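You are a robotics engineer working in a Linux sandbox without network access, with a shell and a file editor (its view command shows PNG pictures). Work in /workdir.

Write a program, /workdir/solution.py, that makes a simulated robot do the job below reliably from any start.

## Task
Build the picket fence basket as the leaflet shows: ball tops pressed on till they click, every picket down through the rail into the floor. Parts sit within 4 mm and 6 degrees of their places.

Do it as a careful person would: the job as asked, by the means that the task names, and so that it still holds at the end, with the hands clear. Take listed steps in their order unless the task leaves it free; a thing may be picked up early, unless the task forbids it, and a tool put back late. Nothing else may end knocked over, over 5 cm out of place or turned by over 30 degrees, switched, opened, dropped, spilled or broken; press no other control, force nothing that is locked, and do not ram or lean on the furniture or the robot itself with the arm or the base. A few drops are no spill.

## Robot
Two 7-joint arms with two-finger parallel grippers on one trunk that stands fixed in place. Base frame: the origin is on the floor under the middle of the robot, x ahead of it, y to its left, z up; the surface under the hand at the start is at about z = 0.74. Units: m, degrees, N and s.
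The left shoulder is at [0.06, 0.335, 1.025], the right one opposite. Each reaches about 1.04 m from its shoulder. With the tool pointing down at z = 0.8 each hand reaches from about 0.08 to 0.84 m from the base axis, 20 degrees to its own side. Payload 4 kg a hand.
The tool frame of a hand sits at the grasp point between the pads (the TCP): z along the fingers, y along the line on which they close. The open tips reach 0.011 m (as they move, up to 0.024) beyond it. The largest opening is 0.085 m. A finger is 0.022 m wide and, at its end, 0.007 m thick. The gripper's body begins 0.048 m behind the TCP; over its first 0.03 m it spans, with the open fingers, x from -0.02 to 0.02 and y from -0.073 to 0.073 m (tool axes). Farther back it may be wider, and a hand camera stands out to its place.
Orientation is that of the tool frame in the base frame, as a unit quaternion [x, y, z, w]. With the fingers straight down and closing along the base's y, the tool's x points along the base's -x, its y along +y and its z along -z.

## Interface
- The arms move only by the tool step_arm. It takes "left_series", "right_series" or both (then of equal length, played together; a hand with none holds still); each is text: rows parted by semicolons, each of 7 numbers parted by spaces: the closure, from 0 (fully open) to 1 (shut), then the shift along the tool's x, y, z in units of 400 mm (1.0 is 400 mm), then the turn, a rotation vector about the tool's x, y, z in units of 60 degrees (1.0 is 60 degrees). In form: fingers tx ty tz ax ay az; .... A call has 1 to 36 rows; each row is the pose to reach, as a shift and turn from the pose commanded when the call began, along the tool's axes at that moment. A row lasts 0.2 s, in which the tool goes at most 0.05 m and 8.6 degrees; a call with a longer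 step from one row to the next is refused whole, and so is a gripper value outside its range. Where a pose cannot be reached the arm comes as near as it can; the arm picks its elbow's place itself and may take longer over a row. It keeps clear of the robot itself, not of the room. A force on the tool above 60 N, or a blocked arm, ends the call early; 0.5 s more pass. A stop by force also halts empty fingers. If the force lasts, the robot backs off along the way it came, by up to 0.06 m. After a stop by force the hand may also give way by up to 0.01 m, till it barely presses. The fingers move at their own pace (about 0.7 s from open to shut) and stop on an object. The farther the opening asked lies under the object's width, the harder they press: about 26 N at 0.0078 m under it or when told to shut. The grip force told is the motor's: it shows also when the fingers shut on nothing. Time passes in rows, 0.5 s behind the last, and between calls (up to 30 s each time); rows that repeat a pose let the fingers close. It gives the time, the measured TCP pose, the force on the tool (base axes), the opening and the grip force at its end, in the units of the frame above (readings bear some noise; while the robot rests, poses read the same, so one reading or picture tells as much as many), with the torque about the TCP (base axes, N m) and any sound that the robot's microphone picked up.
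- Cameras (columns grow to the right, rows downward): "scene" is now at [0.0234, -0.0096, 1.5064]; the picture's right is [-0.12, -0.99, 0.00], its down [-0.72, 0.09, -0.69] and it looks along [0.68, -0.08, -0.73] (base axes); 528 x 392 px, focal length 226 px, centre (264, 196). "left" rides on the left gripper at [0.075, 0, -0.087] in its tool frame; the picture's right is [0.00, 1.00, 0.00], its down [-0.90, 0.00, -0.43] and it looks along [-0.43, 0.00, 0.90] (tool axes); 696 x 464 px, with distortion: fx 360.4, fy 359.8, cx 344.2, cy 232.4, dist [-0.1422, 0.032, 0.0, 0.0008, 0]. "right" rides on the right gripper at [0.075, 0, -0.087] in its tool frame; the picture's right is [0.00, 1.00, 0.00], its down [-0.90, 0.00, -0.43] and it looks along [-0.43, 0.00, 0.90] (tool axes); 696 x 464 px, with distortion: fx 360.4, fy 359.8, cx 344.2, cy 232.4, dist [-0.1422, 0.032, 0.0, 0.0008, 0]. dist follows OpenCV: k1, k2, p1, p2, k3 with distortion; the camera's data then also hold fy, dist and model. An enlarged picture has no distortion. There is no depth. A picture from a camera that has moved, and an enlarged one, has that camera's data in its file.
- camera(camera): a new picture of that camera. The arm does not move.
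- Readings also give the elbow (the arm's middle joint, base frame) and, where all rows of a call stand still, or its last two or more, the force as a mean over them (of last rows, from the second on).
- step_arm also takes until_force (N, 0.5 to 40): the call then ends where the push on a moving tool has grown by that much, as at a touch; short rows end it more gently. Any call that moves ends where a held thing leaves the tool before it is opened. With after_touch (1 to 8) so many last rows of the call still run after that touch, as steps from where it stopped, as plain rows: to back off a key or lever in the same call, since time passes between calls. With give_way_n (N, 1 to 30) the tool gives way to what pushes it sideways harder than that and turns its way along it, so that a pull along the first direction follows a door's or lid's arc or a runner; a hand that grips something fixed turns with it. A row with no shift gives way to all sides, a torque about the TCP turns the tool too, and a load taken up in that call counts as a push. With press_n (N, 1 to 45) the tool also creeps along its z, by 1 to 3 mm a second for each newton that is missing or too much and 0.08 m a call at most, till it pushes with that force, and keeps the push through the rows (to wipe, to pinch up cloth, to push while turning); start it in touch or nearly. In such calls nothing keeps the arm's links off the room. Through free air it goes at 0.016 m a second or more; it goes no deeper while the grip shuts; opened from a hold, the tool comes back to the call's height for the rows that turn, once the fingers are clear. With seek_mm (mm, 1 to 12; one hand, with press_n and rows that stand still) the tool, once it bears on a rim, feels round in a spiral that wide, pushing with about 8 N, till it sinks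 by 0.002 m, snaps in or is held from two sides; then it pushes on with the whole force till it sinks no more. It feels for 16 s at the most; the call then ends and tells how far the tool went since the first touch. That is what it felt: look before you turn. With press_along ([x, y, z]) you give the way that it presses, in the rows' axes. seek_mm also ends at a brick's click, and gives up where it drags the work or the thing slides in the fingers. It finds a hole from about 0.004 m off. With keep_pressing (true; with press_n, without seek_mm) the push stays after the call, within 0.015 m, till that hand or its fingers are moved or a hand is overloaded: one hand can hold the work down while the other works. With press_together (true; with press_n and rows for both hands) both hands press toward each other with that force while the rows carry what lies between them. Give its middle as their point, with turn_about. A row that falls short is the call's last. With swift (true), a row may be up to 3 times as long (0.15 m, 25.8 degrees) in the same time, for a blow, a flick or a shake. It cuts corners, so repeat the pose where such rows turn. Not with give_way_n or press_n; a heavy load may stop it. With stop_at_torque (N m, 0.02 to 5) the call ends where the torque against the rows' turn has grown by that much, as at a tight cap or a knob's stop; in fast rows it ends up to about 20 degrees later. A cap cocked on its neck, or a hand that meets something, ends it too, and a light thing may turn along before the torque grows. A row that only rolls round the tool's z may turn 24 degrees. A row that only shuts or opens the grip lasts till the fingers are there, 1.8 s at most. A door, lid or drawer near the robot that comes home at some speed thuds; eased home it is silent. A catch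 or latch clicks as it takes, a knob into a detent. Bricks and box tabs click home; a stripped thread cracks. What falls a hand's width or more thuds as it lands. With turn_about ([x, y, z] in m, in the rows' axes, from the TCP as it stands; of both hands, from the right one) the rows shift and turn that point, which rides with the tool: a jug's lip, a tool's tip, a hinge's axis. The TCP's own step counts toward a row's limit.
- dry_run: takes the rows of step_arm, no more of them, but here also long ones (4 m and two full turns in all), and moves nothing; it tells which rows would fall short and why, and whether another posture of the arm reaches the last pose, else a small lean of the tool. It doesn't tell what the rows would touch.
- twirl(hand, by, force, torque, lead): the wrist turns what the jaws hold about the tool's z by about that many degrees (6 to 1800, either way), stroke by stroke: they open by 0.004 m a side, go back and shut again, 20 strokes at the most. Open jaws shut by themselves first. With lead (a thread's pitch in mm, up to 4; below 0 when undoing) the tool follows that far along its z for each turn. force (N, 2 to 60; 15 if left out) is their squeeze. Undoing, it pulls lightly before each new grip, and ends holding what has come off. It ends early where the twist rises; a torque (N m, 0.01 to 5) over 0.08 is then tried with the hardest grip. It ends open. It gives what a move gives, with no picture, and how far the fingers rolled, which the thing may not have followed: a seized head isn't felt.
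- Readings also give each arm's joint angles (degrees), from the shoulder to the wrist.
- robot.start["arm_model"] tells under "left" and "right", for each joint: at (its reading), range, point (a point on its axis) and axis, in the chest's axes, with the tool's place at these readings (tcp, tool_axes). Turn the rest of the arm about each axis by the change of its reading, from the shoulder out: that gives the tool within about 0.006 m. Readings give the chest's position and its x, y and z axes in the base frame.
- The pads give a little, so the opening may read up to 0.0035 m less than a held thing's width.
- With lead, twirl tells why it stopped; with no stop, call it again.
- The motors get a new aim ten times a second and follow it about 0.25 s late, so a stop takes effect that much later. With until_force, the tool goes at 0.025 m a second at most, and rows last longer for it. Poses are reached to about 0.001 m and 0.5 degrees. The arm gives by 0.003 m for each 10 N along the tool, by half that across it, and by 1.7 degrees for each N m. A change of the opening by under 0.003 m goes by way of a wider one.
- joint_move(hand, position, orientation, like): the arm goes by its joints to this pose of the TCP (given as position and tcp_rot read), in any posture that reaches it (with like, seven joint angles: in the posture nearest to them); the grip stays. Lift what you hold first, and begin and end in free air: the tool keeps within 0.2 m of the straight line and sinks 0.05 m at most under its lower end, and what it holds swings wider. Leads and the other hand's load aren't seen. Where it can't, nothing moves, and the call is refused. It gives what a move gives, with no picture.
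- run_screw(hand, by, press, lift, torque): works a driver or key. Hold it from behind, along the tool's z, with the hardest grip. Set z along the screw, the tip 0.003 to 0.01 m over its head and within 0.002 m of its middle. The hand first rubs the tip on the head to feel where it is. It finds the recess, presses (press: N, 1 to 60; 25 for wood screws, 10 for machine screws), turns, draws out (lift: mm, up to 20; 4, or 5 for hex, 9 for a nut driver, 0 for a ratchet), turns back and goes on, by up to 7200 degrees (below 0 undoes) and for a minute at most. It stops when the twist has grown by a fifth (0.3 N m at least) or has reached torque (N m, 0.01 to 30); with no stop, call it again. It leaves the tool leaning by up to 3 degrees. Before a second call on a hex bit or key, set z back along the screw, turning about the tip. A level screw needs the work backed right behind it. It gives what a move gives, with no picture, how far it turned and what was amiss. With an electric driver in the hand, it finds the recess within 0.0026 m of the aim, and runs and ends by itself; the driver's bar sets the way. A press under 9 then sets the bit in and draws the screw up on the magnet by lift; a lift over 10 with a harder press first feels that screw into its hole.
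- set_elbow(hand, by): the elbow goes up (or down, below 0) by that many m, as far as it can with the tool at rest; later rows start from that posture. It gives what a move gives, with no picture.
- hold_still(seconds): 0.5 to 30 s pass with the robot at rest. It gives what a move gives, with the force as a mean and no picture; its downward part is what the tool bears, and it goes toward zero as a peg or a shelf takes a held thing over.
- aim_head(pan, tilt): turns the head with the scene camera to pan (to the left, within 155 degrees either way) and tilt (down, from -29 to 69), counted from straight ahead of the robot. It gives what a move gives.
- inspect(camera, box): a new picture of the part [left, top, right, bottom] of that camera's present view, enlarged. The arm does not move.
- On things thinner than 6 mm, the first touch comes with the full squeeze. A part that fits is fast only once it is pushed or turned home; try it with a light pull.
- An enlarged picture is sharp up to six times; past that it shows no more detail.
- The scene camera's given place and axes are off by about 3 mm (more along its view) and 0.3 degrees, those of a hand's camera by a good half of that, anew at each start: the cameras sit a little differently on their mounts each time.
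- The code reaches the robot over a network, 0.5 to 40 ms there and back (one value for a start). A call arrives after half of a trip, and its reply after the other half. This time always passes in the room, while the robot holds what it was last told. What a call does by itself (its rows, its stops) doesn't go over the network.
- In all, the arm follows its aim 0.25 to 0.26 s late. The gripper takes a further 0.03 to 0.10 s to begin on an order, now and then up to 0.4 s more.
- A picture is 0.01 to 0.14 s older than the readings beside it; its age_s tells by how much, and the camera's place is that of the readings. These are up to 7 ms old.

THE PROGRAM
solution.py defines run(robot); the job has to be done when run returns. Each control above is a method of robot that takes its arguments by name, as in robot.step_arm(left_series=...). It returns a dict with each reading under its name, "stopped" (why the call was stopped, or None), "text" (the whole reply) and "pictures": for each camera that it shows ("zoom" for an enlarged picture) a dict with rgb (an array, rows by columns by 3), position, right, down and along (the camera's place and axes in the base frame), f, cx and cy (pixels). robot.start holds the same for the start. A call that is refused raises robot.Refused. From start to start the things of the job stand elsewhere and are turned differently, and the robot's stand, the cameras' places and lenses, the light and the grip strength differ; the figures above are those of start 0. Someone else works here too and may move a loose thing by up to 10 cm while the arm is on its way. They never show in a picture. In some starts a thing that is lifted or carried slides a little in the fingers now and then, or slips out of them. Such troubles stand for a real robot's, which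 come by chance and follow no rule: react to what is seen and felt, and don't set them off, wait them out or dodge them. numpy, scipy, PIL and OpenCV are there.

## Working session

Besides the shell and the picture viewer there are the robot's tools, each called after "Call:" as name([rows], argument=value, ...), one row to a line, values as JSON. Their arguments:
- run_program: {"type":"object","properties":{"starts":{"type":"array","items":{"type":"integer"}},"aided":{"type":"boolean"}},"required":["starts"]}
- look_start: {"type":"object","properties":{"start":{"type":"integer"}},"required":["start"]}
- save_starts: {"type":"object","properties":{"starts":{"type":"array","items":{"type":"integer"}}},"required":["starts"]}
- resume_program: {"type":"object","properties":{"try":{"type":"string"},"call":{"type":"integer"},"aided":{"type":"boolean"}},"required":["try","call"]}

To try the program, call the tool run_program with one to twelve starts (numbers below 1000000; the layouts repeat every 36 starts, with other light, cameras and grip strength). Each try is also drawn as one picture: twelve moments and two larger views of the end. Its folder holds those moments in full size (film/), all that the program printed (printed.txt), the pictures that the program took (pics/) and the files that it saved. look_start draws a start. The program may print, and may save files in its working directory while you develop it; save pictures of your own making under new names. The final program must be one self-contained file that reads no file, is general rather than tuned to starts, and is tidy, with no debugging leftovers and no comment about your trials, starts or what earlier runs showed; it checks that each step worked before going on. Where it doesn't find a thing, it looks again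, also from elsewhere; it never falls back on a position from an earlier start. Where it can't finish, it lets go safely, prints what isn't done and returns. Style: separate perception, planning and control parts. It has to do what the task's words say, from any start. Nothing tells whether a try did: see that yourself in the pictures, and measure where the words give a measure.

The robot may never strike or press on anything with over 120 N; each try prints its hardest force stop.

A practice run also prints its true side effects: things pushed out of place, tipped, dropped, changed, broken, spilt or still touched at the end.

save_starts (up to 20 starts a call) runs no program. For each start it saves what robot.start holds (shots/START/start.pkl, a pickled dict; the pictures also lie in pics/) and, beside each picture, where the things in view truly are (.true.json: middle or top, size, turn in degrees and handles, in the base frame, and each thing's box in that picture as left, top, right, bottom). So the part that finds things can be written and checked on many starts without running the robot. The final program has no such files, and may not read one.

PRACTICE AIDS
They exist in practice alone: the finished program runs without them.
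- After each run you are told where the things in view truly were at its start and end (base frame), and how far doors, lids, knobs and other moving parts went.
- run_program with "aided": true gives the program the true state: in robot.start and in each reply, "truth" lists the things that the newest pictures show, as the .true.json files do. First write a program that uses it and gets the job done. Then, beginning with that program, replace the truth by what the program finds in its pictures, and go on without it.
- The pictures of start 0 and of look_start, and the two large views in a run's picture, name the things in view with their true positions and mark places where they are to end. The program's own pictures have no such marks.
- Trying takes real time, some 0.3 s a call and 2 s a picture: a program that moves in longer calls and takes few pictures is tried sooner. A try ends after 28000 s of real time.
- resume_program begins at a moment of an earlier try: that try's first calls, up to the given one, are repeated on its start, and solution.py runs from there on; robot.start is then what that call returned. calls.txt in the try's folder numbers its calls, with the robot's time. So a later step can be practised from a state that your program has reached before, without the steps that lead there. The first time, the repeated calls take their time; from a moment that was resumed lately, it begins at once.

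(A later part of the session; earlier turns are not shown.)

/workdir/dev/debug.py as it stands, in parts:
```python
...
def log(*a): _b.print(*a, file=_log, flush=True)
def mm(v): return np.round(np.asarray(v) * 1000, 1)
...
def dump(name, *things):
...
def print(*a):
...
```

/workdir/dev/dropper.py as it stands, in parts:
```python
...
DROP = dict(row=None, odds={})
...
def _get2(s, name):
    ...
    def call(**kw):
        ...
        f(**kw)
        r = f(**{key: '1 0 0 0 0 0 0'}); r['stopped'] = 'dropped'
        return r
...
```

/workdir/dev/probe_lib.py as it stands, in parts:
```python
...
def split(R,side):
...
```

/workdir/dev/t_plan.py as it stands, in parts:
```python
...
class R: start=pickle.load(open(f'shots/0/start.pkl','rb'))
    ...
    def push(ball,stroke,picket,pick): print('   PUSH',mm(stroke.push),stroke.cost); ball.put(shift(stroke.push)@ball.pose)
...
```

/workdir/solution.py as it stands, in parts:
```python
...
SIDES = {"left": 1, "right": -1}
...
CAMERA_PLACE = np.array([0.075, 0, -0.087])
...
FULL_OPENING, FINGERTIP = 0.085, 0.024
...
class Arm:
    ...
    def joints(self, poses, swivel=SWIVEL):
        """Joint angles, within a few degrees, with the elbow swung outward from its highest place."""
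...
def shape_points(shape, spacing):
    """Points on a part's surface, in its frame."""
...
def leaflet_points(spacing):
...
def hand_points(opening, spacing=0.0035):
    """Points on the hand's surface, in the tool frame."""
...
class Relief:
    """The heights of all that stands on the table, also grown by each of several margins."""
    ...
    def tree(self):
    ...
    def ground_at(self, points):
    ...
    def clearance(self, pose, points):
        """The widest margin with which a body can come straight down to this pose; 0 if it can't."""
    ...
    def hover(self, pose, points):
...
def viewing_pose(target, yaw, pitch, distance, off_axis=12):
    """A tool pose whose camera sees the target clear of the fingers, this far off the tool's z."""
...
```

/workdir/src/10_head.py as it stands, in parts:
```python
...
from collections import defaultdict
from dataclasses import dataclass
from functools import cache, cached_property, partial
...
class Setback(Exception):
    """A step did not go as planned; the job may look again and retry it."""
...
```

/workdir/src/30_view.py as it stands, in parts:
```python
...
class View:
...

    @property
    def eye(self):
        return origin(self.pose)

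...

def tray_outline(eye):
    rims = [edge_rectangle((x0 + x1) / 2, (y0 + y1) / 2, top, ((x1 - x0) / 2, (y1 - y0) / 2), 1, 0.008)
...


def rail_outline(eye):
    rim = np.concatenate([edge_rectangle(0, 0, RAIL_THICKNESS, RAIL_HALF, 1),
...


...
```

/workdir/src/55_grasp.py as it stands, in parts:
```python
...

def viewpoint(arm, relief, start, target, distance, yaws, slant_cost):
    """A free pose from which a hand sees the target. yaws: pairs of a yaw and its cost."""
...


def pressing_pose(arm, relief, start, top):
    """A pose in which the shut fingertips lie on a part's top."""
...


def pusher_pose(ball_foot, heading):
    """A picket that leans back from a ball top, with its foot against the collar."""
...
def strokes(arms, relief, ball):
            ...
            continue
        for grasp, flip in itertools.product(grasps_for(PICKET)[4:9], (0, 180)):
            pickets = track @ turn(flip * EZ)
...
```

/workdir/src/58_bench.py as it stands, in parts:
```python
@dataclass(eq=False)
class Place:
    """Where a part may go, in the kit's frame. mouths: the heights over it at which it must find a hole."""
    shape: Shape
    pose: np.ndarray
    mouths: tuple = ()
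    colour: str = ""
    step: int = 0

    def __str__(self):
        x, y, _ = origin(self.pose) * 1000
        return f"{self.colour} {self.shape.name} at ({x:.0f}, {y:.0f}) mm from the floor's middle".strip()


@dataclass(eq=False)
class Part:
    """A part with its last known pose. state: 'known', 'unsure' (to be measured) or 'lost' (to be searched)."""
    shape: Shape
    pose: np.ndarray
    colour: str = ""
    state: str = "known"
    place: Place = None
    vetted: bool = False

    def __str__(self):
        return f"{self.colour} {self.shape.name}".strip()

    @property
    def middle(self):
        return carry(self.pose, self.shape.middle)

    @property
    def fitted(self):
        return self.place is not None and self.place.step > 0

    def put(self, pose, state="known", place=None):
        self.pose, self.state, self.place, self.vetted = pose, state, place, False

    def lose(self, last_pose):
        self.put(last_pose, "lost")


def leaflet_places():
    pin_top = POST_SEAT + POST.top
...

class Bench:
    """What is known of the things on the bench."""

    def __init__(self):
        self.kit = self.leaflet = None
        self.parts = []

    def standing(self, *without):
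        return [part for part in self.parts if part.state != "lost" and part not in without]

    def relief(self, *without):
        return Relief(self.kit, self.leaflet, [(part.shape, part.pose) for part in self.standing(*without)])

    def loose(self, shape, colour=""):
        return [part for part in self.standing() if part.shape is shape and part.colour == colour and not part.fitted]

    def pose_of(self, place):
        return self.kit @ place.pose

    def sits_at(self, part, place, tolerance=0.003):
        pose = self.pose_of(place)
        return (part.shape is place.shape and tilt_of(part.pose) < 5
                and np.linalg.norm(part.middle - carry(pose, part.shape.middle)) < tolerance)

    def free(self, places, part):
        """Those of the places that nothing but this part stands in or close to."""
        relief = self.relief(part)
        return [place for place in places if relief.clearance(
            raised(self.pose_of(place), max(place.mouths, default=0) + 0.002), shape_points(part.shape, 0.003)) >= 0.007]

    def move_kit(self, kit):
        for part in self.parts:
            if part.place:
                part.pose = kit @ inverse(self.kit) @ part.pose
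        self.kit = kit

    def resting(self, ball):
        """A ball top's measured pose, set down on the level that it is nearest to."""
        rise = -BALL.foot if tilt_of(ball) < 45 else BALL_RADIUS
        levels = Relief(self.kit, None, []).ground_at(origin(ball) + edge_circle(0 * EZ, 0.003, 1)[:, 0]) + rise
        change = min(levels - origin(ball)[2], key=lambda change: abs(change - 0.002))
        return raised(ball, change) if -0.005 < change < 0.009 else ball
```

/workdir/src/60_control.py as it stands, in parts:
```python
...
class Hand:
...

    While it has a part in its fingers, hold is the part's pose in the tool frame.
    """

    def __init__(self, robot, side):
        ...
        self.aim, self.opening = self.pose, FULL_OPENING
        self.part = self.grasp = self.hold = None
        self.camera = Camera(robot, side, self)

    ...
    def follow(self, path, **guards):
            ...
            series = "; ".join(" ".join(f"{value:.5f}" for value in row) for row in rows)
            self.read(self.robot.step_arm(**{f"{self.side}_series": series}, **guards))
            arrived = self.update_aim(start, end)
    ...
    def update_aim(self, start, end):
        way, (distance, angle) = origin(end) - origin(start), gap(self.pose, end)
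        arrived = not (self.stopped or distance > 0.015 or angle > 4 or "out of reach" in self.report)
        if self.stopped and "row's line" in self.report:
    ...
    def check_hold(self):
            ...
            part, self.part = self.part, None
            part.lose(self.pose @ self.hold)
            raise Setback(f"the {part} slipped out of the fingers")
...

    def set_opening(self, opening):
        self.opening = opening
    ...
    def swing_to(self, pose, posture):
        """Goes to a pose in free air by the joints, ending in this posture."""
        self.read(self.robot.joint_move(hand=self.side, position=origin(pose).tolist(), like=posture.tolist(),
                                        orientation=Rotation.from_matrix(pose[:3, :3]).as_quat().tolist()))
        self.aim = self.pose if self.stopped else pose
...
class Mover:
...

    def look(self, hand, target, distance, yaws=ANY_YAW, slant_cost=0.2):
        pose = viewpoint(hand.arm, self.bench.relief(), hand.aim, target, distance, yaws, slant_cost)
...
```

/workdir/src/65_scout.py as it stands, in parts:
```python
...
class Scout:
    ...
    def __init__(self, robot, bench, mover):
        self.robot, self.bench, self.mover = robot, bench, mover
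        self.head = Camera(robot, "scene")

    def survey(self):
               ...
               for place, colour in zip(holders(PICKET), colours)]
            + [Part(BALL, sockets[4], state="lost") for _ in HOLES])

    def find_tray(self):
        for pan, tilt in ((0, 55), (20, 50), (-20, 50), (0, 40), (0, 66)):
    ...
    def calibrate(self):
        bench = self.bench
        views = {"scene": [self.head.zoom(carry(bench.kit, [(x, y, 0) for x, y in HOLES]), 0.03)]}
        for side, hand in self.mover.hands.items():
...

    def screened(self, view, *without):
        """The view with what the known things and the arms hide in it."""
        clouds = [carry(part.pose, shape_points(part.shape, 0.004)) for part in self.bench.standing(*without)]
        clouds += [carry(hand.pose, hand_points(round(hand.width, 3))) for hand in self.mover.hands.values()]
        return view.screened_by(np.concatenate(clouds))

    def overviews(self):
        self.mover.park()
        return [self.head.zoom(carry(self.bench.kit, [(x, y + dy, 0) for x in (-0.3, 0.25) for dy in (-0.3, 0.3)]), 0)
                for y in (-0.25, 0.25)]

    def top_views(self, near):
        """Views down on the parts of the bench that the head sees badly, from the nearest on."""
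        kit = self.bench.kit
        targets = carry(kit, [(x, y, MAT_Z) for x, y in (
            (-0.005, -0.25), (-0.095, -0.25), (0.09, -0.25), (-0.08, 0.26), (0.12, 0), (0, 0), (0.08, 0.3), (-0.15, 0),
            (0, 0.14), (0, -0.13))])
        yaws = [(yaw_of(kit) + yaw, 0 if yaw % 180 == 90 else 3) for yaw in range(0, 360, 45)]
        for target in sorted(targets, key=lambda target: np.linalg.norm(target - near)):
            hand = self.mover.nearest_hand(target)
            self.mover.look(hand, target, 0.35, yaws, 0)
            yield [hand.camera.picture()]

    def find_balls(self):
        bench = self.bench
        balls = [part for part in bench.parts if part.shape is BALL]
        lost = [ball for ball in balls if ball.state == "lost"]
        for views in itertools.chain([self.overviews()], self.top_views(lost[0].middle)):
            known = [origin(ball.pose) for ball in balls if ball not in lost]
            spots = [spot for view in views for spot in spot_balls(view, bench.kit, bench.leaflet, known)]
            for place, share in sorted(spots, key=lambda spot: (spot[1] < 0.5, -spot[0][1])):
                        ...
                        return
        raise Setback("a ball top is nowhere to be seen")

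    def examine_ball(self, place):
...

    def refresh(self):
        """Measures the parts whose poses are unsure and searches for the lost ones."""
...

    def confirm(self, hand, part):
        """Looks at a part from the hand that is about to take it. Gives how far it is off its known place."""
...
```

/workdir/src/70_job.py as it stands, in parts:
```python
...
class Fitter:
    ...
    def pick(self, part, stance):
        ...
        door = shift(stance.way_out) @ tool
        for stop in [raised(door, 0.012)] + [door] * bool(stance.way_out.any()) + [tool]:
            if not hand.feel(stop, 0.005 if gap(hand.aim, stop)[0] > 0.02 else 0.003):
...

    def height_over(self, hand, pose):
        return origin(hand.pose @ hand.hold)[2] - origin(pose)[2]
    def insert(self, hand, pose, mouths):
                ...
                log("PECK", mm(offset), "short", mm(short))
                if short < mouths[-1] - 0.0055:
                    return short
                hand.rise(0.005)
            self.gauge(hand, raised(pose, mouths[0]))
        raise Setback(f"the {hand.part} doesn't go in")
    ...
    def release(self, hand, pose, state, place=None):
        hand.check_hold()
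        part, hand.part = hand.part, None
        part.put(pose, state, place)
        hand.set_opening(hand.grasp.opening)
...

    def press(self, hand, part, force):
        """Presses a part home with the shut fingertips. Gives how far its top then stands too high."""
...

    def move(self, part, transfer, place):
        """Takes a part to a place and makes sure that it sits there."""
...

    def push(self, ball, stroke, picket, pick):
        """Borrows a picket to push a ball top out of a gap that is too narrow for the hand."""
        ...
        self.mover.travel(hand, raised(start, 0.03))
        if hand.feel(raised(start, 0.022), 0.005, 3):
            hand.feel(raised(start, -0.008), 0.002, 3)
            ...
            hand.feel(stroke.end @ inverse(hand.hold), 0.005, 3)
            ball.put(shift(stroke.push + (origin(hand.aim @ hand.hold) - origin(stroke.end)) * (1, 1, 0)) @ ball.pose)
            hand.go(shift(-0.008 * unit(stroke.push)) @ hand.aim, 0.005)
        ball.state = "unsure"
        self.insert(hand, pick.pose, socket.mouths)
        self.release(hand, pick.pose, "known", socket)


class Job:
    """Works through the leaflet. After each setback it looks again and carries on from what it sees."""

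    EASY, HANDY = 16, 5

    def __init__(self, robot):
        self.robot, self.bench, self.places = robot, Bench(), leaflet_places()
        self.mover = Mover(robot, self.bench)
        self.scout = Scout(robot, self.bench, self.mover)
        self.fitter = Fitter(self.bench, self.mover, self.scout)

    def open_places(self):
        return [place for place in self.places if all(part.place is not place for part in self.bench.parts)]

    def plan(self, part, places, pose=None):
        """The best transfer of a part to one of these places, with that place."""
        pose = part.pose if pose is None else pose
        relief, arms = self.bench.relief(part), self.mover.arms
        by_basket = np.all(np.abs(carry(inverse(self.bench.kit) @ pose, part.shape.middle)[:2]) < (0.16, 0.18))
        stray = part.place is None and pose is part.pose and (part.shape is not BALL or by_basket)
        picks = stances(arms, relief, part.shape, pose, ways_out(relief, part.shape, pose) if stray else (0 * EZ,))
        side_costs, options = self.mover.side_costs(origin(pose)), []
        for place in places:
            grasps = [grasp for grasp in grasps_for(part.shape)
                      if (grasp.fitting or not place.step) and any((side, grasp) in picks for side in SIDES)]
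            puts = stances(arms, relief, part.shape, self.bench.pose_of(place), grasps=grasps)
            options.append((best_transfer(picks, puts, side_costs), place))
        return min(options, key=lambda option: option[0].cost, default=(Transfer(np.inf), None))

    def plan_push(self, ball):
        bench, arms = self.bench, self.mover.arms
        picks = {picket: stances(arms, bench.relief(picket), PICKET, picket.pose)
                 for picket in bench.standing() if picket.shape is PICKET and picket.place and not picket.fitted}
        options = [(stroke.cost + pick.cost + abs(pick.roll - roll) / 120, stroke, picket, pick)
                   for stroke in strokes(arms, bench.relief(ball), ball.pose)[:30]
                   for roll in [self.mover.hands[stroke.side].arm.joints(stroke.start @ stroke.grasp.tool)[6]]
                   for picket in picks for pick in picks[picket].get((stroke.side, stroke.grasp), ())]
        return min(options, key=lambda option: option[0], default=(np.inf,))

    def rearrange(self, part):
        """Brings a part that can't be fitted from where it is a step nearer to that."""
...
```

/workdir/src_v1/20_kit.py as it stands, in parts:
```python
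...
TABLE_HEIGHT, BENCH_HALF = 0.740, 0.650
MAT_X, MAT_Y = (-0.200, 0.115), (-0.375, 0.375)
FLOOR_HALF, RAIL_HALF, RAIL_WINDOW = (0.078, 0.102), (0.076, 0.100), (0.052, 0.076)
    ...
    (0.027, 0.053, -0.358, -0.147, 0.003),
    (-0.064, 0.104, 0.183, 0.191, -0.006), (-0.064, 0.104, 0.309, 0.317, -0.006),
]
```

View /workdir/dev/a.png

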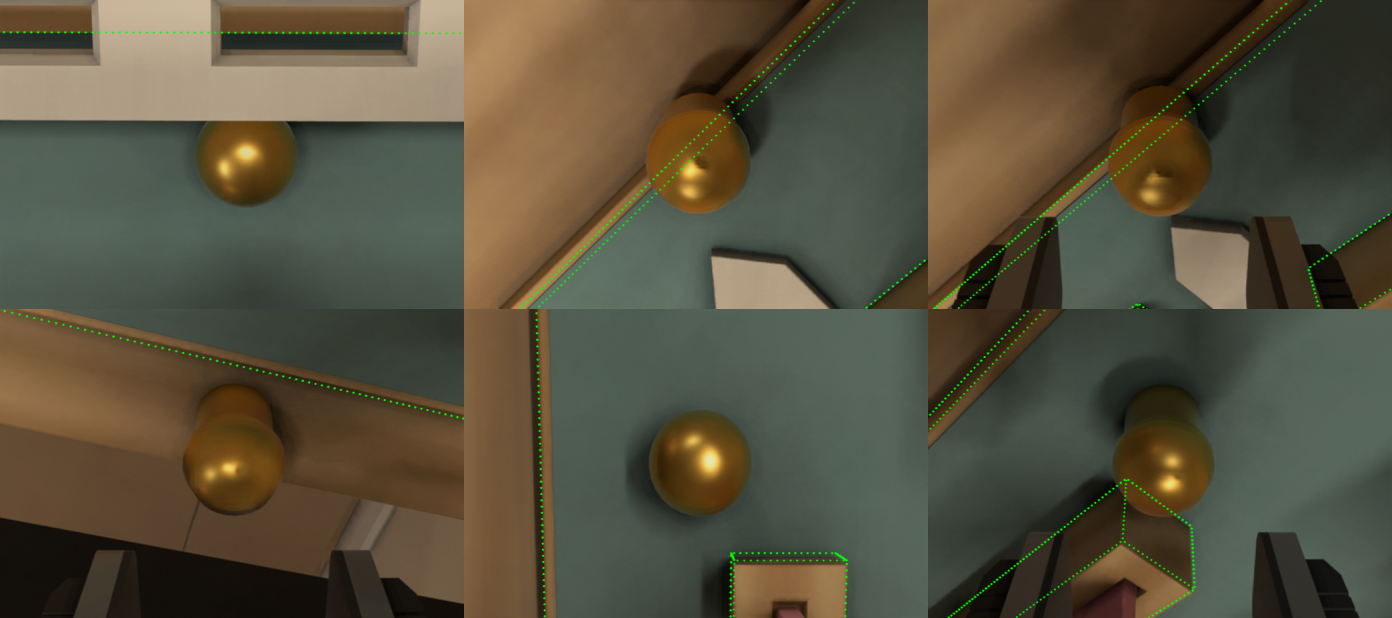

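```bash
cd /workdir && cat > dev/ed.py <<'E'
class Ed:
    def __init__(s,f): s.f='/workdir/src/'+f; s.s=open(s.f).read()
    def rep(s,a,b):
        assert s.s.count(a)==1,(s.s.count(a),a); s.s=s.s.replace(a,b); return s.save()
    def cut(s,a,b,new):
        i=s.s.index(a); j=len(s.s) if b is None else s.s.index(b,i); s.s=s.s[:i]+new+s.s[j:]; return s.save()
    def save(s): open(s.f,'w').write(s.s); return s
E
python - <<'E'
exec(open('/workdir/dev/ed.py').read())
Ed('20_kit.py').rep("(-0.200, 0.115), (-0.375, 0.375)","(-0.200, 0.120), (-0.378, 0.378)").rep("(-0.064, 0.104, 0.183, 0.191, -0.006), (-0.064, 0.104, 0.309, 0.317, -0.006)","(-0.065, 0.105, 0.183, 0.189, -0.006), (-0.065, 0.105, 0.311, 0.317, -0.006)")
Ed('30_view.py').cut("def tray_outline","def rail_outline","")
Ed('55_grasp.py').cut("def viewpoint","def pressing_pose",'''def viewpoint(arm, relief, start, target, distance, yaws, sight, slant_cost):
    """A free pose from which a hand sees the target, about along this sight. yaws: each with its cost."""
    options = []
    for (yaw, cost), pitch, off_axis in itertools.product(yaws, range(-36, 49, 12), (12, 18)):
        pose = relief.hover(viewing_pose(target, yaw, pitch, distance, off_axis), hand_points(FULL_OPENING)[::3])
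        options.append((pose, cost + slant_cost * np.linalg.norm(swing(target - carry(pose, CAMERA_PLACE), sight))))
    return easiest(arm, start, options)


''')
e=Ed('58_bench.py')
e.cut('@dataclass(eq=False)\nclass Part','def leaflet_places','''@dataclass(eq=False)
class Part:
    """A part with its last known pose.

    state: 'known', 'unsure' (to be measured), 'lost' (to be searched for) or 'missing' (searched for in vain).
    vetted: whether it was considered, since it came to lie there, if it has to be moved out of the way.
    """
    shape: Shape
    pose: np.ndarray
    colour: str = ""
    state: str = "known"
    place: Place = None
    vetted: bool = False
    attempts: int = 0
    failed_grasps: tuple = ()

    def __str__(self):
        return f"{self.colour} {self.shape.name}".strip()

    @property
    def paint(self):
        return self.colour or ("wood" if self.shape is POST else "white")

    @property
    def middle(self):
        return carry(self.pose, self.shape.middle)

    @property
    def points(self):
        return carry(self.pose, shape_points(self.shape, 0.004))

    @property
    def fitted(self):
        return self.place is not None and self.place.step > 0

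    def put(self, pose, state="known", place=None):
        self.pose, self.state, self.place, self.vetted = pose, state, place, False


''')
e.rep('''class Bench:''','''def open_spots(shape):
    """Places with no holder where a part can be stood."""
    return [Place(shape, shift(x, y, z - shape.foot) @ turn(90 * (shape is not RAIL) * EZ))
            for x, y, z in ((0.02, 0.25, MAT_Z), (0, 0, 0), (-0.135, 0, MAT_Z))]


class Bench:''')
e.cut('''    def __init__(self):
        self.kit''','    def move_kit','''    def __init__(self):
        self.kit = self.leaflet = None
        self.parts, self.places = [], leaflet_places()
        self.shaken = False

    def standing(self, *without):
        return [part for part in self.parts if part.state in ("known", "unsure") and part not in without]

    def strays(self, *without):
        return [part for part in self.standing(*without) if part.place is None]

    def loose(self, shape, colour=""):
        return [part for part in self.standing() if part.shape is shape and part.colour == colour and not part.fitted]

    def open_places(self):
        return [place for place in self.places if all(part.place is not place for part in self.parts)]

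    def solids(self, *without):
        return [(part.shape, part.pose) for part in self.standing(*without)]

    def relief(self, *without):
        return Relief(self.kit, self.leaflet, self.solids(*without))

    def pose_of(self, place):
        return self.kit @ place.pose

    def free(self, places, part):
        """Those of the places that nothing but this part stands in or close to."""
        relief = self.relief(part)
        return [place for place in places if relief.clearance(
            raised(self.pose_of(place), max(place.mouths, default=0) + 0.002), shape_points(part.shape, 0.003)) >= 0.007]

    def strays_over(self, part, pose):
        """The stray things that a part would touch on its way straight up from this pose."""
        sweep = KDTree(np.concatenate([carry(raised(pose, height), shape_points(part.shape, 0.004))
                                       for height in np.arange(0, 0.1, 0.006)]))
        return [other for other in self.strays(part) if sweep.query(other.points)[0].min() < 0.004]

    def has_room_for(self, part, pose):
        """Whether a part can be at this pose without sticking in the tray or in another part."""
        relief, core = self.relief(part), carry(pose, cutout(part.shape)[1])
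        inside = np.any([shape.contains(carry(inverse(other), core)) for shape, other in relief.parts], 0)
        return np.mean((inside & (relief.tree.query(core)[0] < 0.01)) | (core[:, 2] < relief.ground_at(core) - 0.002)) < 0.35

    def settle(self, part, pose):
        """Records a part's measured pose, squared up with the socket or the level that it rests on."""
        shape, middle, tilt = part.shape, carry(pose, part.shape.middle), tilt_of(pose)
        for place in holders(shape):
            if place.mouths and tilt < 5 and np.linalg.norm(middle - carry(self.pose_of(place), shape.middle)) < 0.004:
                return part.put(self.pose_of(place), place=place)
        if shape is POST or (shape is not RAIL and tilt > 30 and abs(pose[2, 1]) < 0.12):
            sunk = Relief(self.kit, None, []).ground_at(middle) + (shape.thickness / 2 or shape.half_width(0.05)) - middle[2]
            if abs(tilt - 90) < 2 and abs(sunk) < 0.002:
                middle, tilt = middle + sunk * EZ, 90
            heading = np.degrees(np.arctan2(pose[1, 2], pose[0, 2]))
            pose = shift(middle) @ turn(heading * EZ) @ turn(tilt * EY) @ shift(-shape.middle)
        part.put(pose)

''')
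e=Ed('60_control.py')
e.rep('''        self.part = self.grasp = self.hold = None
''','''        self.part = self.grasp = self.hold = self.door = None
''')
e.rep('''pose in the tool frame.
    """''','''pose in the tool frame.
    While it reaches under something, door is the pose from which it can rise.
    """''')
e.rep('''    @property
    def body(self):''','''    def order(self, control, **arguments):
        try:
            self.read(control(**arguments))
        except self.robot.Refused as refusal:
            raise Setback(f"the {self.side} arm refused a move: {refusal}") from refusal

    @property
    def body(self):''')
e.rep('''self.read(self.robot.step_arm(**{f"{self.side}_series": series}, **guards))''','''self.order(self.robot.step_arm, **{f"{self.side}_series": series}, **guards)''')
e.rep('''        self.read(self.robot.joint_move(hand=self.side, position=origin(pose).tolist(), like=posture.tolist(),
                                        orientation=Rotation.from_matrix(pose[:3, :3]).as_quat().tolist()))''','''        self.order(self.robot.joint_move, hand=self.side, position=origin(pose).tolist(), like=posture.tolist(),
                   orientation=Rotation.from_matrix(pose[:3, :3]).as_quat().tolist())''')
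e.rep('''        arrived = not (self.stopped or distance > 0.015 or angle > 4 or "out of reach" in self.report)''','''        hindered = "out of reach" in self.report or "leant on" in self.report
        arrived = not (self.stopped or hindered or distance > 0.015 or angle > 4)''')
e.rep("part.lose(self.pose @ self.hold)",'part.put(self.pose @ self.hold, "lost")')
e.rep('''    def set_opening(self''','''    def withdraw(self, height):
        """Feels its way out from among the things, and up."""
        if self.door is not None:
            self.feel(raised(self.door, origin(self.aim)[2] - origin(self.door)[2]))
        self.door = None
        self.feel(raised(self.aim, height), 0.005, 15)

    def set_opening(self''')
e.cut('    def look(self, hand',None,'''    def look(self, hand, target, distance, yaws=ANY_YAW, slant_cost=0.2, sight=-EZ):
        pose = viewpoint(hand.arm, self.bench.relief(), hand.aim, target, distance, yaws, sight, slant_cost)
        if pose is None:
            raise Setback("no hand can look there")
        hand.opening = FULL_OPENING
        self.travel(hand, pose)


''')
e=Ed('65_scout.py')
e.rep('''        self.head = Camera(robot, "scene")
''','''        self.head, self.surveyed = Camera(robot, "scene"), False
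''')
e.rep('''state="lost") for _ in HOLES])
''','''state="lost") for _ in HOLES])
        self.surveyed = True
''')
e.rep('''        views = {"scene": [self.head.zoom(carry(bench.kit, [(x, y, 0) for x, y in HOLES]), 0.03)]}''','''        views = {"scene": [self.basket_view()]}''')
e.cut('    def screened(self','    def overviews','''    def screened(self, view, *without):
        """The view with what the known things and the hands hide in it."""
        bench = self.bench
        clouds = [part.points for part in bench.standing(*without)] + [carry(bench.kit, tray_points(0.004))]
        clouds += [carry(hand.pose, hand_points(round(hand.width, 3))) for hand in self.mover.hands.values()]
        return view.screened_by(np.concatenate(clouds))

    def basket_view(self, heights=(0,)):
        self.mover.park()
        return self.head.zoom(carry(self.bench.kit, [(x, y, z) for x, y in HOLES for z in heights]), 0.03)

    def check_tray(self):
        """Measures the tray's place anew, and searches for it if it is far from where it was."""
        bench = self.bench
        for _ in range(2):
            kit, share = fit_outline([self.screened(self.basket_view())], bench.kit, floor_outline,
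                                     [0.01, 0.01, 0, 0, 0, 2], (0.008, 0.004, 0.002, 0.001))
            log("TRAY", mm(origin(kit) - origin(bench.kit)), "%.2f %.2f" % (yaw_of(kit) - yaw_of(bench.kit), share))
            if share > 0.45:
                distance, angle = gap(kit, bench.kit)
                if distance > 0.0005 or angle > 0.25:
                    bench.move_kit(kit)
                break
            kit = find_kit(self.head.picture())
            if kit is None or gap(kit, bench.kit)[0] < 0.007:
                break
            bench.move_kit(kit)
        bench.shaken = False

''')
e.rep('''    def find_balls(self):
        bench = self.bench
''','''    def find_balls(self):
        bench = self.bench
''')
e.rep('''        raise Setback("a ball top is nowhere to be seen")
''','''        for ball in lost:
            ball.state = "missing"
''')
e.cut('    def refresh(self','    def confirm','''    def views_round(self, part, target, close_on=None):
        """Slanting views of a place from the head and from a hand, enlarged if there are points to close in on."""
        self.mover.park()
        views = [self.screened(self.head.zoom(target, 0.2) if close_on is None else self.head.zoom(close_on, 0.02), part)]
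        hand = self.mover.nearest_hand(target)
        for azimuth in (60, 180, 300):
            self.mover.look(hand, target, 0.34, sight=axis(turn(azimuth * EZ) @ turn(152 * EY), 2))
            views.append(self.screened(hand.camera.picture() if close_on is None else hand.camera.zoom(close_on, 0.02), part))
        return views

    def find_part(self, part):
        """Searches for a post, a picket or the rail, from where it was last known outward."""
        bench = self.bench
        regions = carry(bench.kit, [(-0.03, y, 0.02) for y in (-0.28, 0, 0.28)])
        last = part.middle * (1, 1, 0) + regions[0] * EZ
        guesses = [part.pose] + [bench.pose_of(place) for place in holders(part.shape) + bench.open_places()
                                 if place.shape is part.shape and bench.has_room_for(part, bench.pose_of(place))]
        for target in [last] + sorted(regions, key=lambda region: np.linalg.norm(region - last)):
            views = self.views_round(part, target)
            for view in views if bench.leaflet is not None else ():
                view.blank_out(carry(bench.leaflet, leaflet_points(0.02)))
            clues = [Clues(view, known_outline(bench.kit, bench.solids(part), view.eye), part.paint) for view in views]
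            fits = search_part(clues, part.shape, origin(bench.kit)[2], guesses)
            likely = [pose for vote, pose in fits if vote > 0.12 and bench.has_room_for(part, pose)]
            log("SEARCH", part, [("%.2f" % vote, *mm(carry(inverse(bench.kit) @ pose, part.shape.middle)).astype(int).tolist(), round(tilt_of(pose))) for vote, pose in fits[:4]], len(likely))
            if any(self.examine_part(part, pose) for pose in likely[:2]):
                return
        part.state = "missing"

    def examine_part(self, part, pose):
        """Measures a post, a picket or the rail at about this pose. Tells whether it is there."""
        part.put(pose, "unsure")
        views = self.views_round(part, part.middle, part.points)
        pose, share = measure_part(views, part.shape, pose)
        painted = painted_share(views, part.shape, pose, part.paint)
        log("EXAMINE", part, mm(carry(inverse(self.bench.kit) @ pose, part.shape.middle)), "tilt %.1f slant %.2f share %.2f paint %.2f" % (tilt_of(pose), pose[2, 1], share, painted))
        if share > 0.55 and painted > 0.75 and self.bench.has_room_for(part, pose):
            self.bench.settle(part, pose)
        else:
            part.state = "lost"
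        return part.state == "known"

    def refresh(self):
        """Measures what may have moved, and searches for what is lost."""
        if not self.surveyed:
            self.survey()
        if self.bench.shaken:
            self.check_tray()
        for part in self.bench.parts:
            if part.state == "unsure" and part.shape is BALL:
                pose = self.examine_ball(origin(part.pose))
                part.put(part.pose, "lost") if pose is None else part.put(pose)
            elif part.state == "unsure":
                self.examine_part(part, part.pose)
        for part in self.bench.parts:
            if part.state == "lost":
                self.find_balls() if part.shape is BALL else self.find_part(part)

''')
e=Ed('70_job.py')
e.cut('''        for stop in [raised(door, 0.012)]''','    def height_over','''        grasps, part.failed_grasps = part.failed_grasps, part.failed_grasps + (grasp,)
        self.reach(hand, tool, door)
        hand.set_opening(0)
        if not -0.003 < hand.width - grasp.width < 0.0025:
            hand.set_opening(grasp.opening)
            part.put(part.pose, "unsure")
            raise Setback(f"the fingers missed the {part}")
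        part.failed_grasps = grasps
        hand.part, hand.grasp, hand.hold = part, grasp, inverse(grasp.tool)
        hand.hold[[0, 2], 3] += origin(inverse(hand.pose) @ tool)[[0, 2]]
        for other in self.bench.strays_over(part, part.pose):
            other.put(other.pose, "unsure")
        if hand.door is not None:
            hand.rise(0.002)
            hand.feel(raised(door, 0.001))
            hand.door = None
        hand.rise(0.03)
        return hand

    def reach(self, hand, tool, door):
        """Feels down to the door and from there on to the tool pose."""
        clear = hand.feel(raised(door, 0.012), 0.005)
        if clear and gap(door, tool)[0] > 0.001:
            clear, hand.door = hand.feel(door, 0.003), door
        for _ in range(2):
            if clear and gap(hand.pose, tool)[0] > 0.0015:
                clear = hand.feel(tool, 0.003)
        if gap(hand.pose, tool)[0] > 0.003:
            raise Setback("the hand met something on its way")

''')
e.rep('''                if short < mouths[-1] - 0.0055:
                    return short
''','''                if short < mouths[-1] - 0.0055:
                    return short
                self.bench.shaken |= offset.any()
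''')
e.rep('''        hand.check_hold()
        part, hand.part = hand.part, None
''','''        if origin(hand.pose)[2] - origin(hand.aim)[2] > 0.001:
            hand.rise(origin(hand.pose)[2] - origin(hand.aim)[2])
        part, hand.part = hand.part, None
''')
e.cut('    def move(self, part','    def push(self','''    def put(self, hand, pose, place):
        """Takes the held part to a place and makes sure that it sits there."""
        part, snaps = hand.part, hand.snaps
        if not place.mouths:
            self.set_down(hand, pose)
            steady = part.shape is BALL and tilt_of(pose) < 5 and tilt_of(part.pose) < 5
            return self.release(hand, pose, "known" if steady else "unsure")
        short = self.insert(hand, pose, place.mouths)
        if part.shape is BALL and hand.snaps == snaps:
            hand.feel(raised(hand.aim, -0.012), 0.002, 16)
        log("PUT", part, place.step, mm(short), mm(self.height_over(hand, pose)), hand.snaps - snaps)
        self.release(hand, pose, "known", place)
        if part.shape is RAIL:
            self.scout.check_rail(hand, part)
        elif hand.snaps == snaps if part.shape is BALL else short > 0.003:
            part.put(pose, "unsure")
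            if abs(self.press(hand, part, 30 if part.shape is BALL else 6)) > 0.003:
                raise Setback(f"the {part} is not home")
            part.put(pose, place=place)

''')
e.rep('''        ball.state = "unsure"
        self.insert(hand, pick.pose, socket.mouths)
        self.release(hand, pick.pose, "known", socket)
''','''        self.put(hand, pick.pose, socket)
''')
e.rep('''        if hand.feel(raised(start, 0.022), 0.005, 3):''','''        ball.state = "unsure"
        if hand.feel(raised(start, 0.022), 0.005, 3):''')
e.rep('''* (1, 1, 0)) @ ball.pose)''','''* (1, 1, 0)) @ ball.pose,
                     "unsure")''')
e.cut('class Job:',None,'''class Job:
    """Works through the leaflet. After each setback it looks again and carries on from what it sees."""

    EASY, HANDY = 16, 5
    MOST_ATTEMPTS, MOST_SETBACKS = 12, 30

    def __init__(self, robot):
        self.bench = Bench()
        self.mover = Mover(robot, self.bench)
        self.scout = Scout(robot, self.bench, self.mover)
        self.fitter = Fitter(self.bench, self.mover, self.scout)

    def plan(self, part, places, pose=None):
        """The best transfer of a part to one of these places, with that place."""
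        pose = part.pose if pose is None else pose
        relief, arms = self.bench.relief(part), self.mover.arms
        by_basket = np.all(np.abs(carry(inverse(self.bench.kit) @ pose, part.shape.middle)[:2]) < (0.16, 0.18))
        stray = part.place is None and pose is part.pose and (part.shape is not BALL or by_basket)
        picks = stances(arms, relief, part.shape, pose, ways_out(relief, part.shape, pose) if stray else (0 * EZ,),
                        [grasp for grasp in grasps_for(part.shape) if grasp not in part.failed_grasps
                         and (grasp.fitting or not all(place.step for place in places))])
        side_costs, options = self.mover.side_costs(origin(pose)), []
        for place in places:
            grasps = [grasp for grasp in grasps_for(part.shape)
                      if (grasp.fitting or not place.step) and any((side, grasp) in picks for side in SIDES)]
            puts = stances(arms, relief, part.shape, self.bench.pose_of(place), grasps=grasps)
            options.append((best_transfer(picks, puts, side_costs), place))
        return min(options, key=lambda option: option[0].cost, default=(Transfer(np.inf), None))

    def plan_push(self, ball):
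        bench, arms = self.bench, self.mover.arms
        picks = {picket: stances(arms, bench.relief(picket), PICKET, picket.pose, grasps=PUSHING_GRASPS)
                 for picket in bench.standing() if picket.shape is PICKET and picket.place and not picket.fitted}
        options = [(stroke.cost + pick.cost + abs(pick.roll - roll) / 120, stroke, picket, pick)
                   for stroke in strokes(arms, bench.relief(ball), ball.pose)[:30]
                   for roll in [self.mover.hands[stroke.side].arm.joints(stroke.start @ stroke.grasp.tool)[6]]
                   for picket in picks for pick in picks[picket].get((stroke.side, stroke.grasp), ())]
        return min(options, key=lambda option: option[0], default=(np.inf,))

    def move(self, part, transfer, place):
        """Carries out a transfer, if there is one."""
        if transfer.pick:
            part.attempts += 1
            log("MOVE", part, "%.1f" % transfer.cost, "->", place, transfer.pick.side, "lean %.0f %.0f" % (180 - tilt_of(transfer.pick.tool), 180 - tilt_of(transfer.put.tool)), mm(origin(transfer.pick.grasp.tool)), mm(transfer.pick.way_out))
            self.fitter.put(self.fitter.pick(part, transfer.pick), transfer.put.pose, place)
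        return transfer.pick is not None

    def rearrange(self, part):
        """Brings a stray part a step nearer to being fitted. Tells whether there was a way."""
        bench = self.bench
        stands = bench.free(holders(part.shape), part)
        holes = bench.free([place for place in bench.open_places() if place.shape is POST is part.shape], part)
        transfer, place = self.plan(part, holes)
        if transfer.cost > self.EASY:
            transfer, place = self.plan(part, holes + stands)
        if transfer.cost > self.EASY and tilt_of(part.pose) > 20:
            useful = [bed for bed in bench.free(beds(part.shape), part)
                      if self.plan(part, holes + stands, bench.pose_of(bed))[0].cost < min(transfer.cost, 2 * self.EASY) - 5]
            detour, bed = self.plan(part, useful)
            if detour.cost + 5 < transfer.cost:
                transfer, place = detour, bed
        log("rearrange", part, mm(carry(inverse(bench.kit), part.middle)), round(tilt_of(part.pose)), "%.1f" % transfer.cost)
        if transfer.cost > self.EASY and part.shape is BALL:
            cost, *push = self.plan_push(part)
            log("stroke", cost)
            if cost + 8 + 3 * part.attempts < transfer.cost:
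                part.attempts += 1
                self.fitter.push(part, *push)
                return True
        return self.move(part, transfer, place)

    def is_awkward(self, part):
        """Whether a stray part is in the way, or would be hard to get at once the basket's frame stands."""
        bench = self.bench
        if part.shape is not BALL or not bench.loose(RAIL):
            return part.shape not in (BALL, RAIL)
        frame = [(place.shape, bench.pose_of(place)) for place in bench.places if place.step < 5]
        others = [(shape, pose) for shape, pose in bench.solids(part) if shape not in (POST, RAIL)]
        found = stances(self.mover.arms, Relief(bench.kit, bench.leaflet, frame + others), BALL, part.pose,
                        grasps=[grasp for grasp in grasps_for(BALL) if grasp.fitting])
        cost = min((stance.cost for stance in itertools.chain(*found.values())), default=np.inf)
        by_rail = any(np.linalg.norm(carry(inverse(rail.pose), origin(part.pose)) + RAIL_HALF[0] * EX) < 0.06
                      for rail in bench.loose(RAIL))
        log("gather", mm(carry(inverse(bench.kit), origin(part.pose))), cost, by_rail)
        return cost > self.HANDY or by_rail or tilt_of(part.pose) > 20

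    def fill(self, place):
        """Fits a part at a place, or gets one ready for it. Tells whether there was a way."""
        bench = self.bench
        log("=====", place)
        options = [(self.plan(part, [place])[0], part) for part in bench.loose(place.shape, place.colour)
                   if part.attempts < self.MOST_ATTEMPTS and not bench.strays_over(part, bench.pose_of(place))]
        return any((transfer.cost > self.EASY and not (part.place and transfer.pick) and self.rearrange(part))
                   or self.move(part, transfer, place)
                   for transfer, part in sorted(options, key=lambda option: option[0].cost))

    def put_aside(self, hand, places):
        """Puts what a hand holds at the first of these places that it can get to."""
        bench, part = self.bench, hand.part
        for place in bench.free(places, part):
            puts = stances([hand.arm], bench.relief(part), part.shape, bench.pose_of(place), grasps=[hand.grasp])
            if puts:
                roll = hand.arm.joints(hand.aim)[6]
                put = min(puts[hand.side, hand.grasp], key=lambda put: put.cost + abs(put.roll - roll) / 120)
                return self.fitter.put(hand, put.pose, place)

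    def recover(self):
        """Gets the working hand clear and empty after a setback."""
        hand, self.bench.shaken = self.mover.busy, True
        if hand is None:
            return
        with suppress(Setback):
            hand.withdraw(0.05)
        for places_for in (holders, open_spots, beds):
            with suppress(Setback):
                if hand.part:
                    self.scout.check_tray()
                    self.put_aside(hand, places_for(hand.part.shape))
        with suppress(Setback):
            if hand.part:
                self.fitter.let_go(hand)

    def advance(self):
        """Does the one thing that is due next. Tells whether there was any that could be done."""
        bench = self.bench
        self.scout.refresh()
        for part in sorted(bench.strays(), key=lambda part: part.shape is BALL):
            if not part.vetted and part.attempts < self.MOST_ATTEMPTS:
                if self.is_awkward(part) and self.rearrange(part):
                    return True
                part.vetted = True
        places = bench.open_places()
        return any(self.fill(place) for place in places if place.step == places[0].step or places[0].step > 3)

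    def work(self):
        """Goes on as long as something can be done."""
        for _ in range(self.MOST_SETBACKS):
            try:
                while self.advance():
                    pass
                return self.mover.park()
            except Setback as setback:
                print(f"Setback: {setback}.")
                self.recover()

    def build(self):
        for _ in range(2):
            self.work()
            for part in self.bench.parts:
                part.state = "lost" if part.state == "missing" else part.state
        self.scout.basket_view((0, 0.14))
        for place in self.bench.open_places():
            print(f"Not done: the {place}.")


def run(robot):
    Job(robot).build()
''')
e.rep('''    def press(self''','''    def let_go(self, hand):
        """Lowers the held part as it hangs, where it came from, till it touches something, and leaves it there."""
        self.mover.travel(hand, shift((hand.part.middle - origin(hand.aim)) * (1, 1, 0)) @ hand.aim)
        hand.feel(raised(hand.aim, TABLE_HEIGHT - origin(hand.aim)[2]), 0.004, 3)
        self.release(hand, hand.pose @ hand.hold, "lost")

    def press(self''')
Ed('10_head.py').rep("from dataclasses","from contextlib import suppress\nfrom dataclasses")
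Ed('55_grasp.py').rep("itertools.product(grasps_for(PICKET)[4:9], (0, 180))","itertools.product(PUSHING_GRASPS, (0, 180))").rep('''def pusher_pose''','''PUSHING_GRASPS = [grasp for grasp in grasps_for(PICKET) if tilt_of(grasp.tool) > 164]


def pusher_pose''')
Ed('65_scout.py').rep('''    def confirm(self''','''    def check_rail(self, hand, rail):
        """Makes sure that the rail lies level on the posts' shoulders."""
        self.mover.look(hand, rail.middle, 0.27)
        pose, share = fit_outline([self.screened(hand.camera.picture(), rail)], rail.pose, rail_outline,
                                  [0.003, 0.003, 0.01, 5, 5, 2], (0.005, 0.003, 0.002, 0.001))
        proud = carry(pose, [(x, y, 0) for x, y in HOLES])[:, 2] - origin(rail.pose)[2]
        log("RAILCHECK", mm(proud), mm(origin(pose) - origin(rail.pose)), share)
        if share < 0.5 or proud.max() > 0.005:
            rail.put(rail.pose, "unsure")
            raise Setback("the rail is not down on the posts")

    def confirm(self''')
E
cat > dev/collect.py <<'E'
def state(part):
    b = JOB.bench
    return dict(kit=b.kit, leaflet=b.leaflet, shape=part.shape.name, colour=part.colour, part=part.pose, truth=SPY.truth,
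                hands={s: (h.pose, h.width, h.joints) for s, h in JOB.mover.hands.items()},
                parts=[(p.shape.name, p.pose, p.colour, None if p.place is None else p.place.step) for p in b.standing(part)],
                cams={c.name: (c.seat, c.gain, c.offset) for c in [JOB.scout.head] + [h.camera for h in JOB.mover.hands.values()]})
SHOTS = []
_develop, _screened, _round, _examine, _rearrange = Camera.develop, Scout.screened, Scout.views_round, Scout.examine_part, Job.rearrange
def _develop2(self, picture):
    v = _develop(self, picture); v.name = self.name; return v
def _screened2(self, view, *without):
    if without: SHOTS.append((SPY.n, view.name, state(without[0])))
    return _screened(self, view, *without)
def true_of(part):
    others = [p.middle for p in JOB.bench.standing(part)]
    cands = [t for s in SHOTS[-4:] for t in s[2]['truth'] or () if part.shape.name.split()[-1] in t['name']]
    return max(cands, key=lambda t: min(np.linalg.norm(t['centre'] - o) for o in others), default=None)
def _round2(self, part, target, close_on=None):
    SHOTS.clear(); views = _round(self, part, target, close_on); t = true_of(part)
    dump('wide' if close_on is None else 'close', list(SHOTS), t)
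    if t: log('FELL', part, mm(carry(inverse(self.bench.kit), t['centre'])), t['tilt'], t['yaw'], t['foot_top_z'])
    return views
def _rearrange2(self, part):
    dump('plan', state(part)); return _rearrange(self, part)
Camera.develop, Scout.screened, Scout.views_round, Job.rearrange = _develop2, _screened2, _round2, _rearrange2
E
cat >> dev/dropper.py <<'E'
_run0 = _run
def _run(robot):
    DROP['odds'] = {POST: 0.2, RAIL: 0.15, PICKET: 0.22, HEART: 0.5, BALL: 0.0}
    _run0(robot)
E
sed -i "s/r = f(\*\*{key: '1 0 0 0 0 0 0'}); r\['stopped'\] = 'dropped'/up = ' '.join('%.4f' % x for x in Rotation.from_quat(r0[key.split('_')[0] + '_tcp_rot']).as_matrix()[2] * 0.11); r = f(**{key: f'{c} {up} 0 0 0; {c} {up} 0 0 0; 1 {up} 0 0 0; 1 {up} 0 0 0; 1 {up} 0 0 0'}); r['stopped'] = 'dropped'/; s/^        f(\*\*kw)$/        r0 = f(**kw)/" dev/dropper.py
cat dev/t_plan.py; grep -n "lose(" src/*.py; dev/build.sh dev/debug.py dev/dropper.py dev/collect.py; python -m pyflakes solution.py 2>&1 | head
```

```text
exec(open('dev/lib.py').read())
log=print
B=pickle.load(open('dev/balls.pkl','rb'))
class R: start=pickle.load(open(f'shots/0/start.pkl','rb'))
def world(kit,leaflet=None):
    job=Job(R); b=job.bench; b.kit=kit; b.leaflet=leaflet
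    for a in job.mover.arms: a.bench=kit
    cols=['pink','white','white','pink','pink','white','white','red','white','pink']
    b.parts=[Part(p.shape,b.pose_of(p),place=p) for p in holders(POST)+holders(RAIL)]+[Part(HEART if c=='red' else PICKET,b.pose_of(p),c,place=p) for p,c in zip(holders(PICKET),cols)]
    def move(part,T,place):
        print('   MOVE',part,'->',place,'tilt %.0f'%tilt_of(place.pose),T.pick.side,'%.1f+%.1f'%(T.pick.cost,T.put.cost),'lean %.0f %.0f'%(180-tilt_of(T.pick.tool),180-tilt_of(T.put.tool)),'way',mm(T.pick.way_out),'gcost',T.pick.grasp.cost)
        part.put(T.put.pose,'known',place if place.mouths else None)
    def push(ball,stroke,picket,pick): print('   PUSH',mm(stroke.push),stroke.cost); ball.put(shift(stroke.push)@ball.pose)
    job.fitter.move=move; job.fitter.push=push
    return job
if __name__=='__main__':
  for s,p,heading in ((1,(-.111,-.1636),None),(4,(-.212,-.228),None),(11,(-.215,-.266),None),(3,(-.213,.229),None),(7,(-.126,.442),200),(7,(-.126,.442),100),(6,(-.063,-.435),270)):
    job=world(true_kit(s),B[s][0]); b=job.bench; t=time.time()
    c=carry(b.kit,(*p,0)); c[2]=b.relief().ground_at(c)+(.019 if heading is None else .012)
    ball=Part(BALL,shift(c)@(np.eye(4) if heading is None else turn(heading*EZ)@turn(81.6*EY))); b.parts.append(ball)
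    print('==',s,p,heading)
    for i in range(4):
        if not job.is_awkward(ball): break
        try: job.rearrange(ball)
        except Setback as e: print(e); break
    print('%.1fs'%(time.time()-t))
2392 solution.py
python3.13: No module named pyflakes
```

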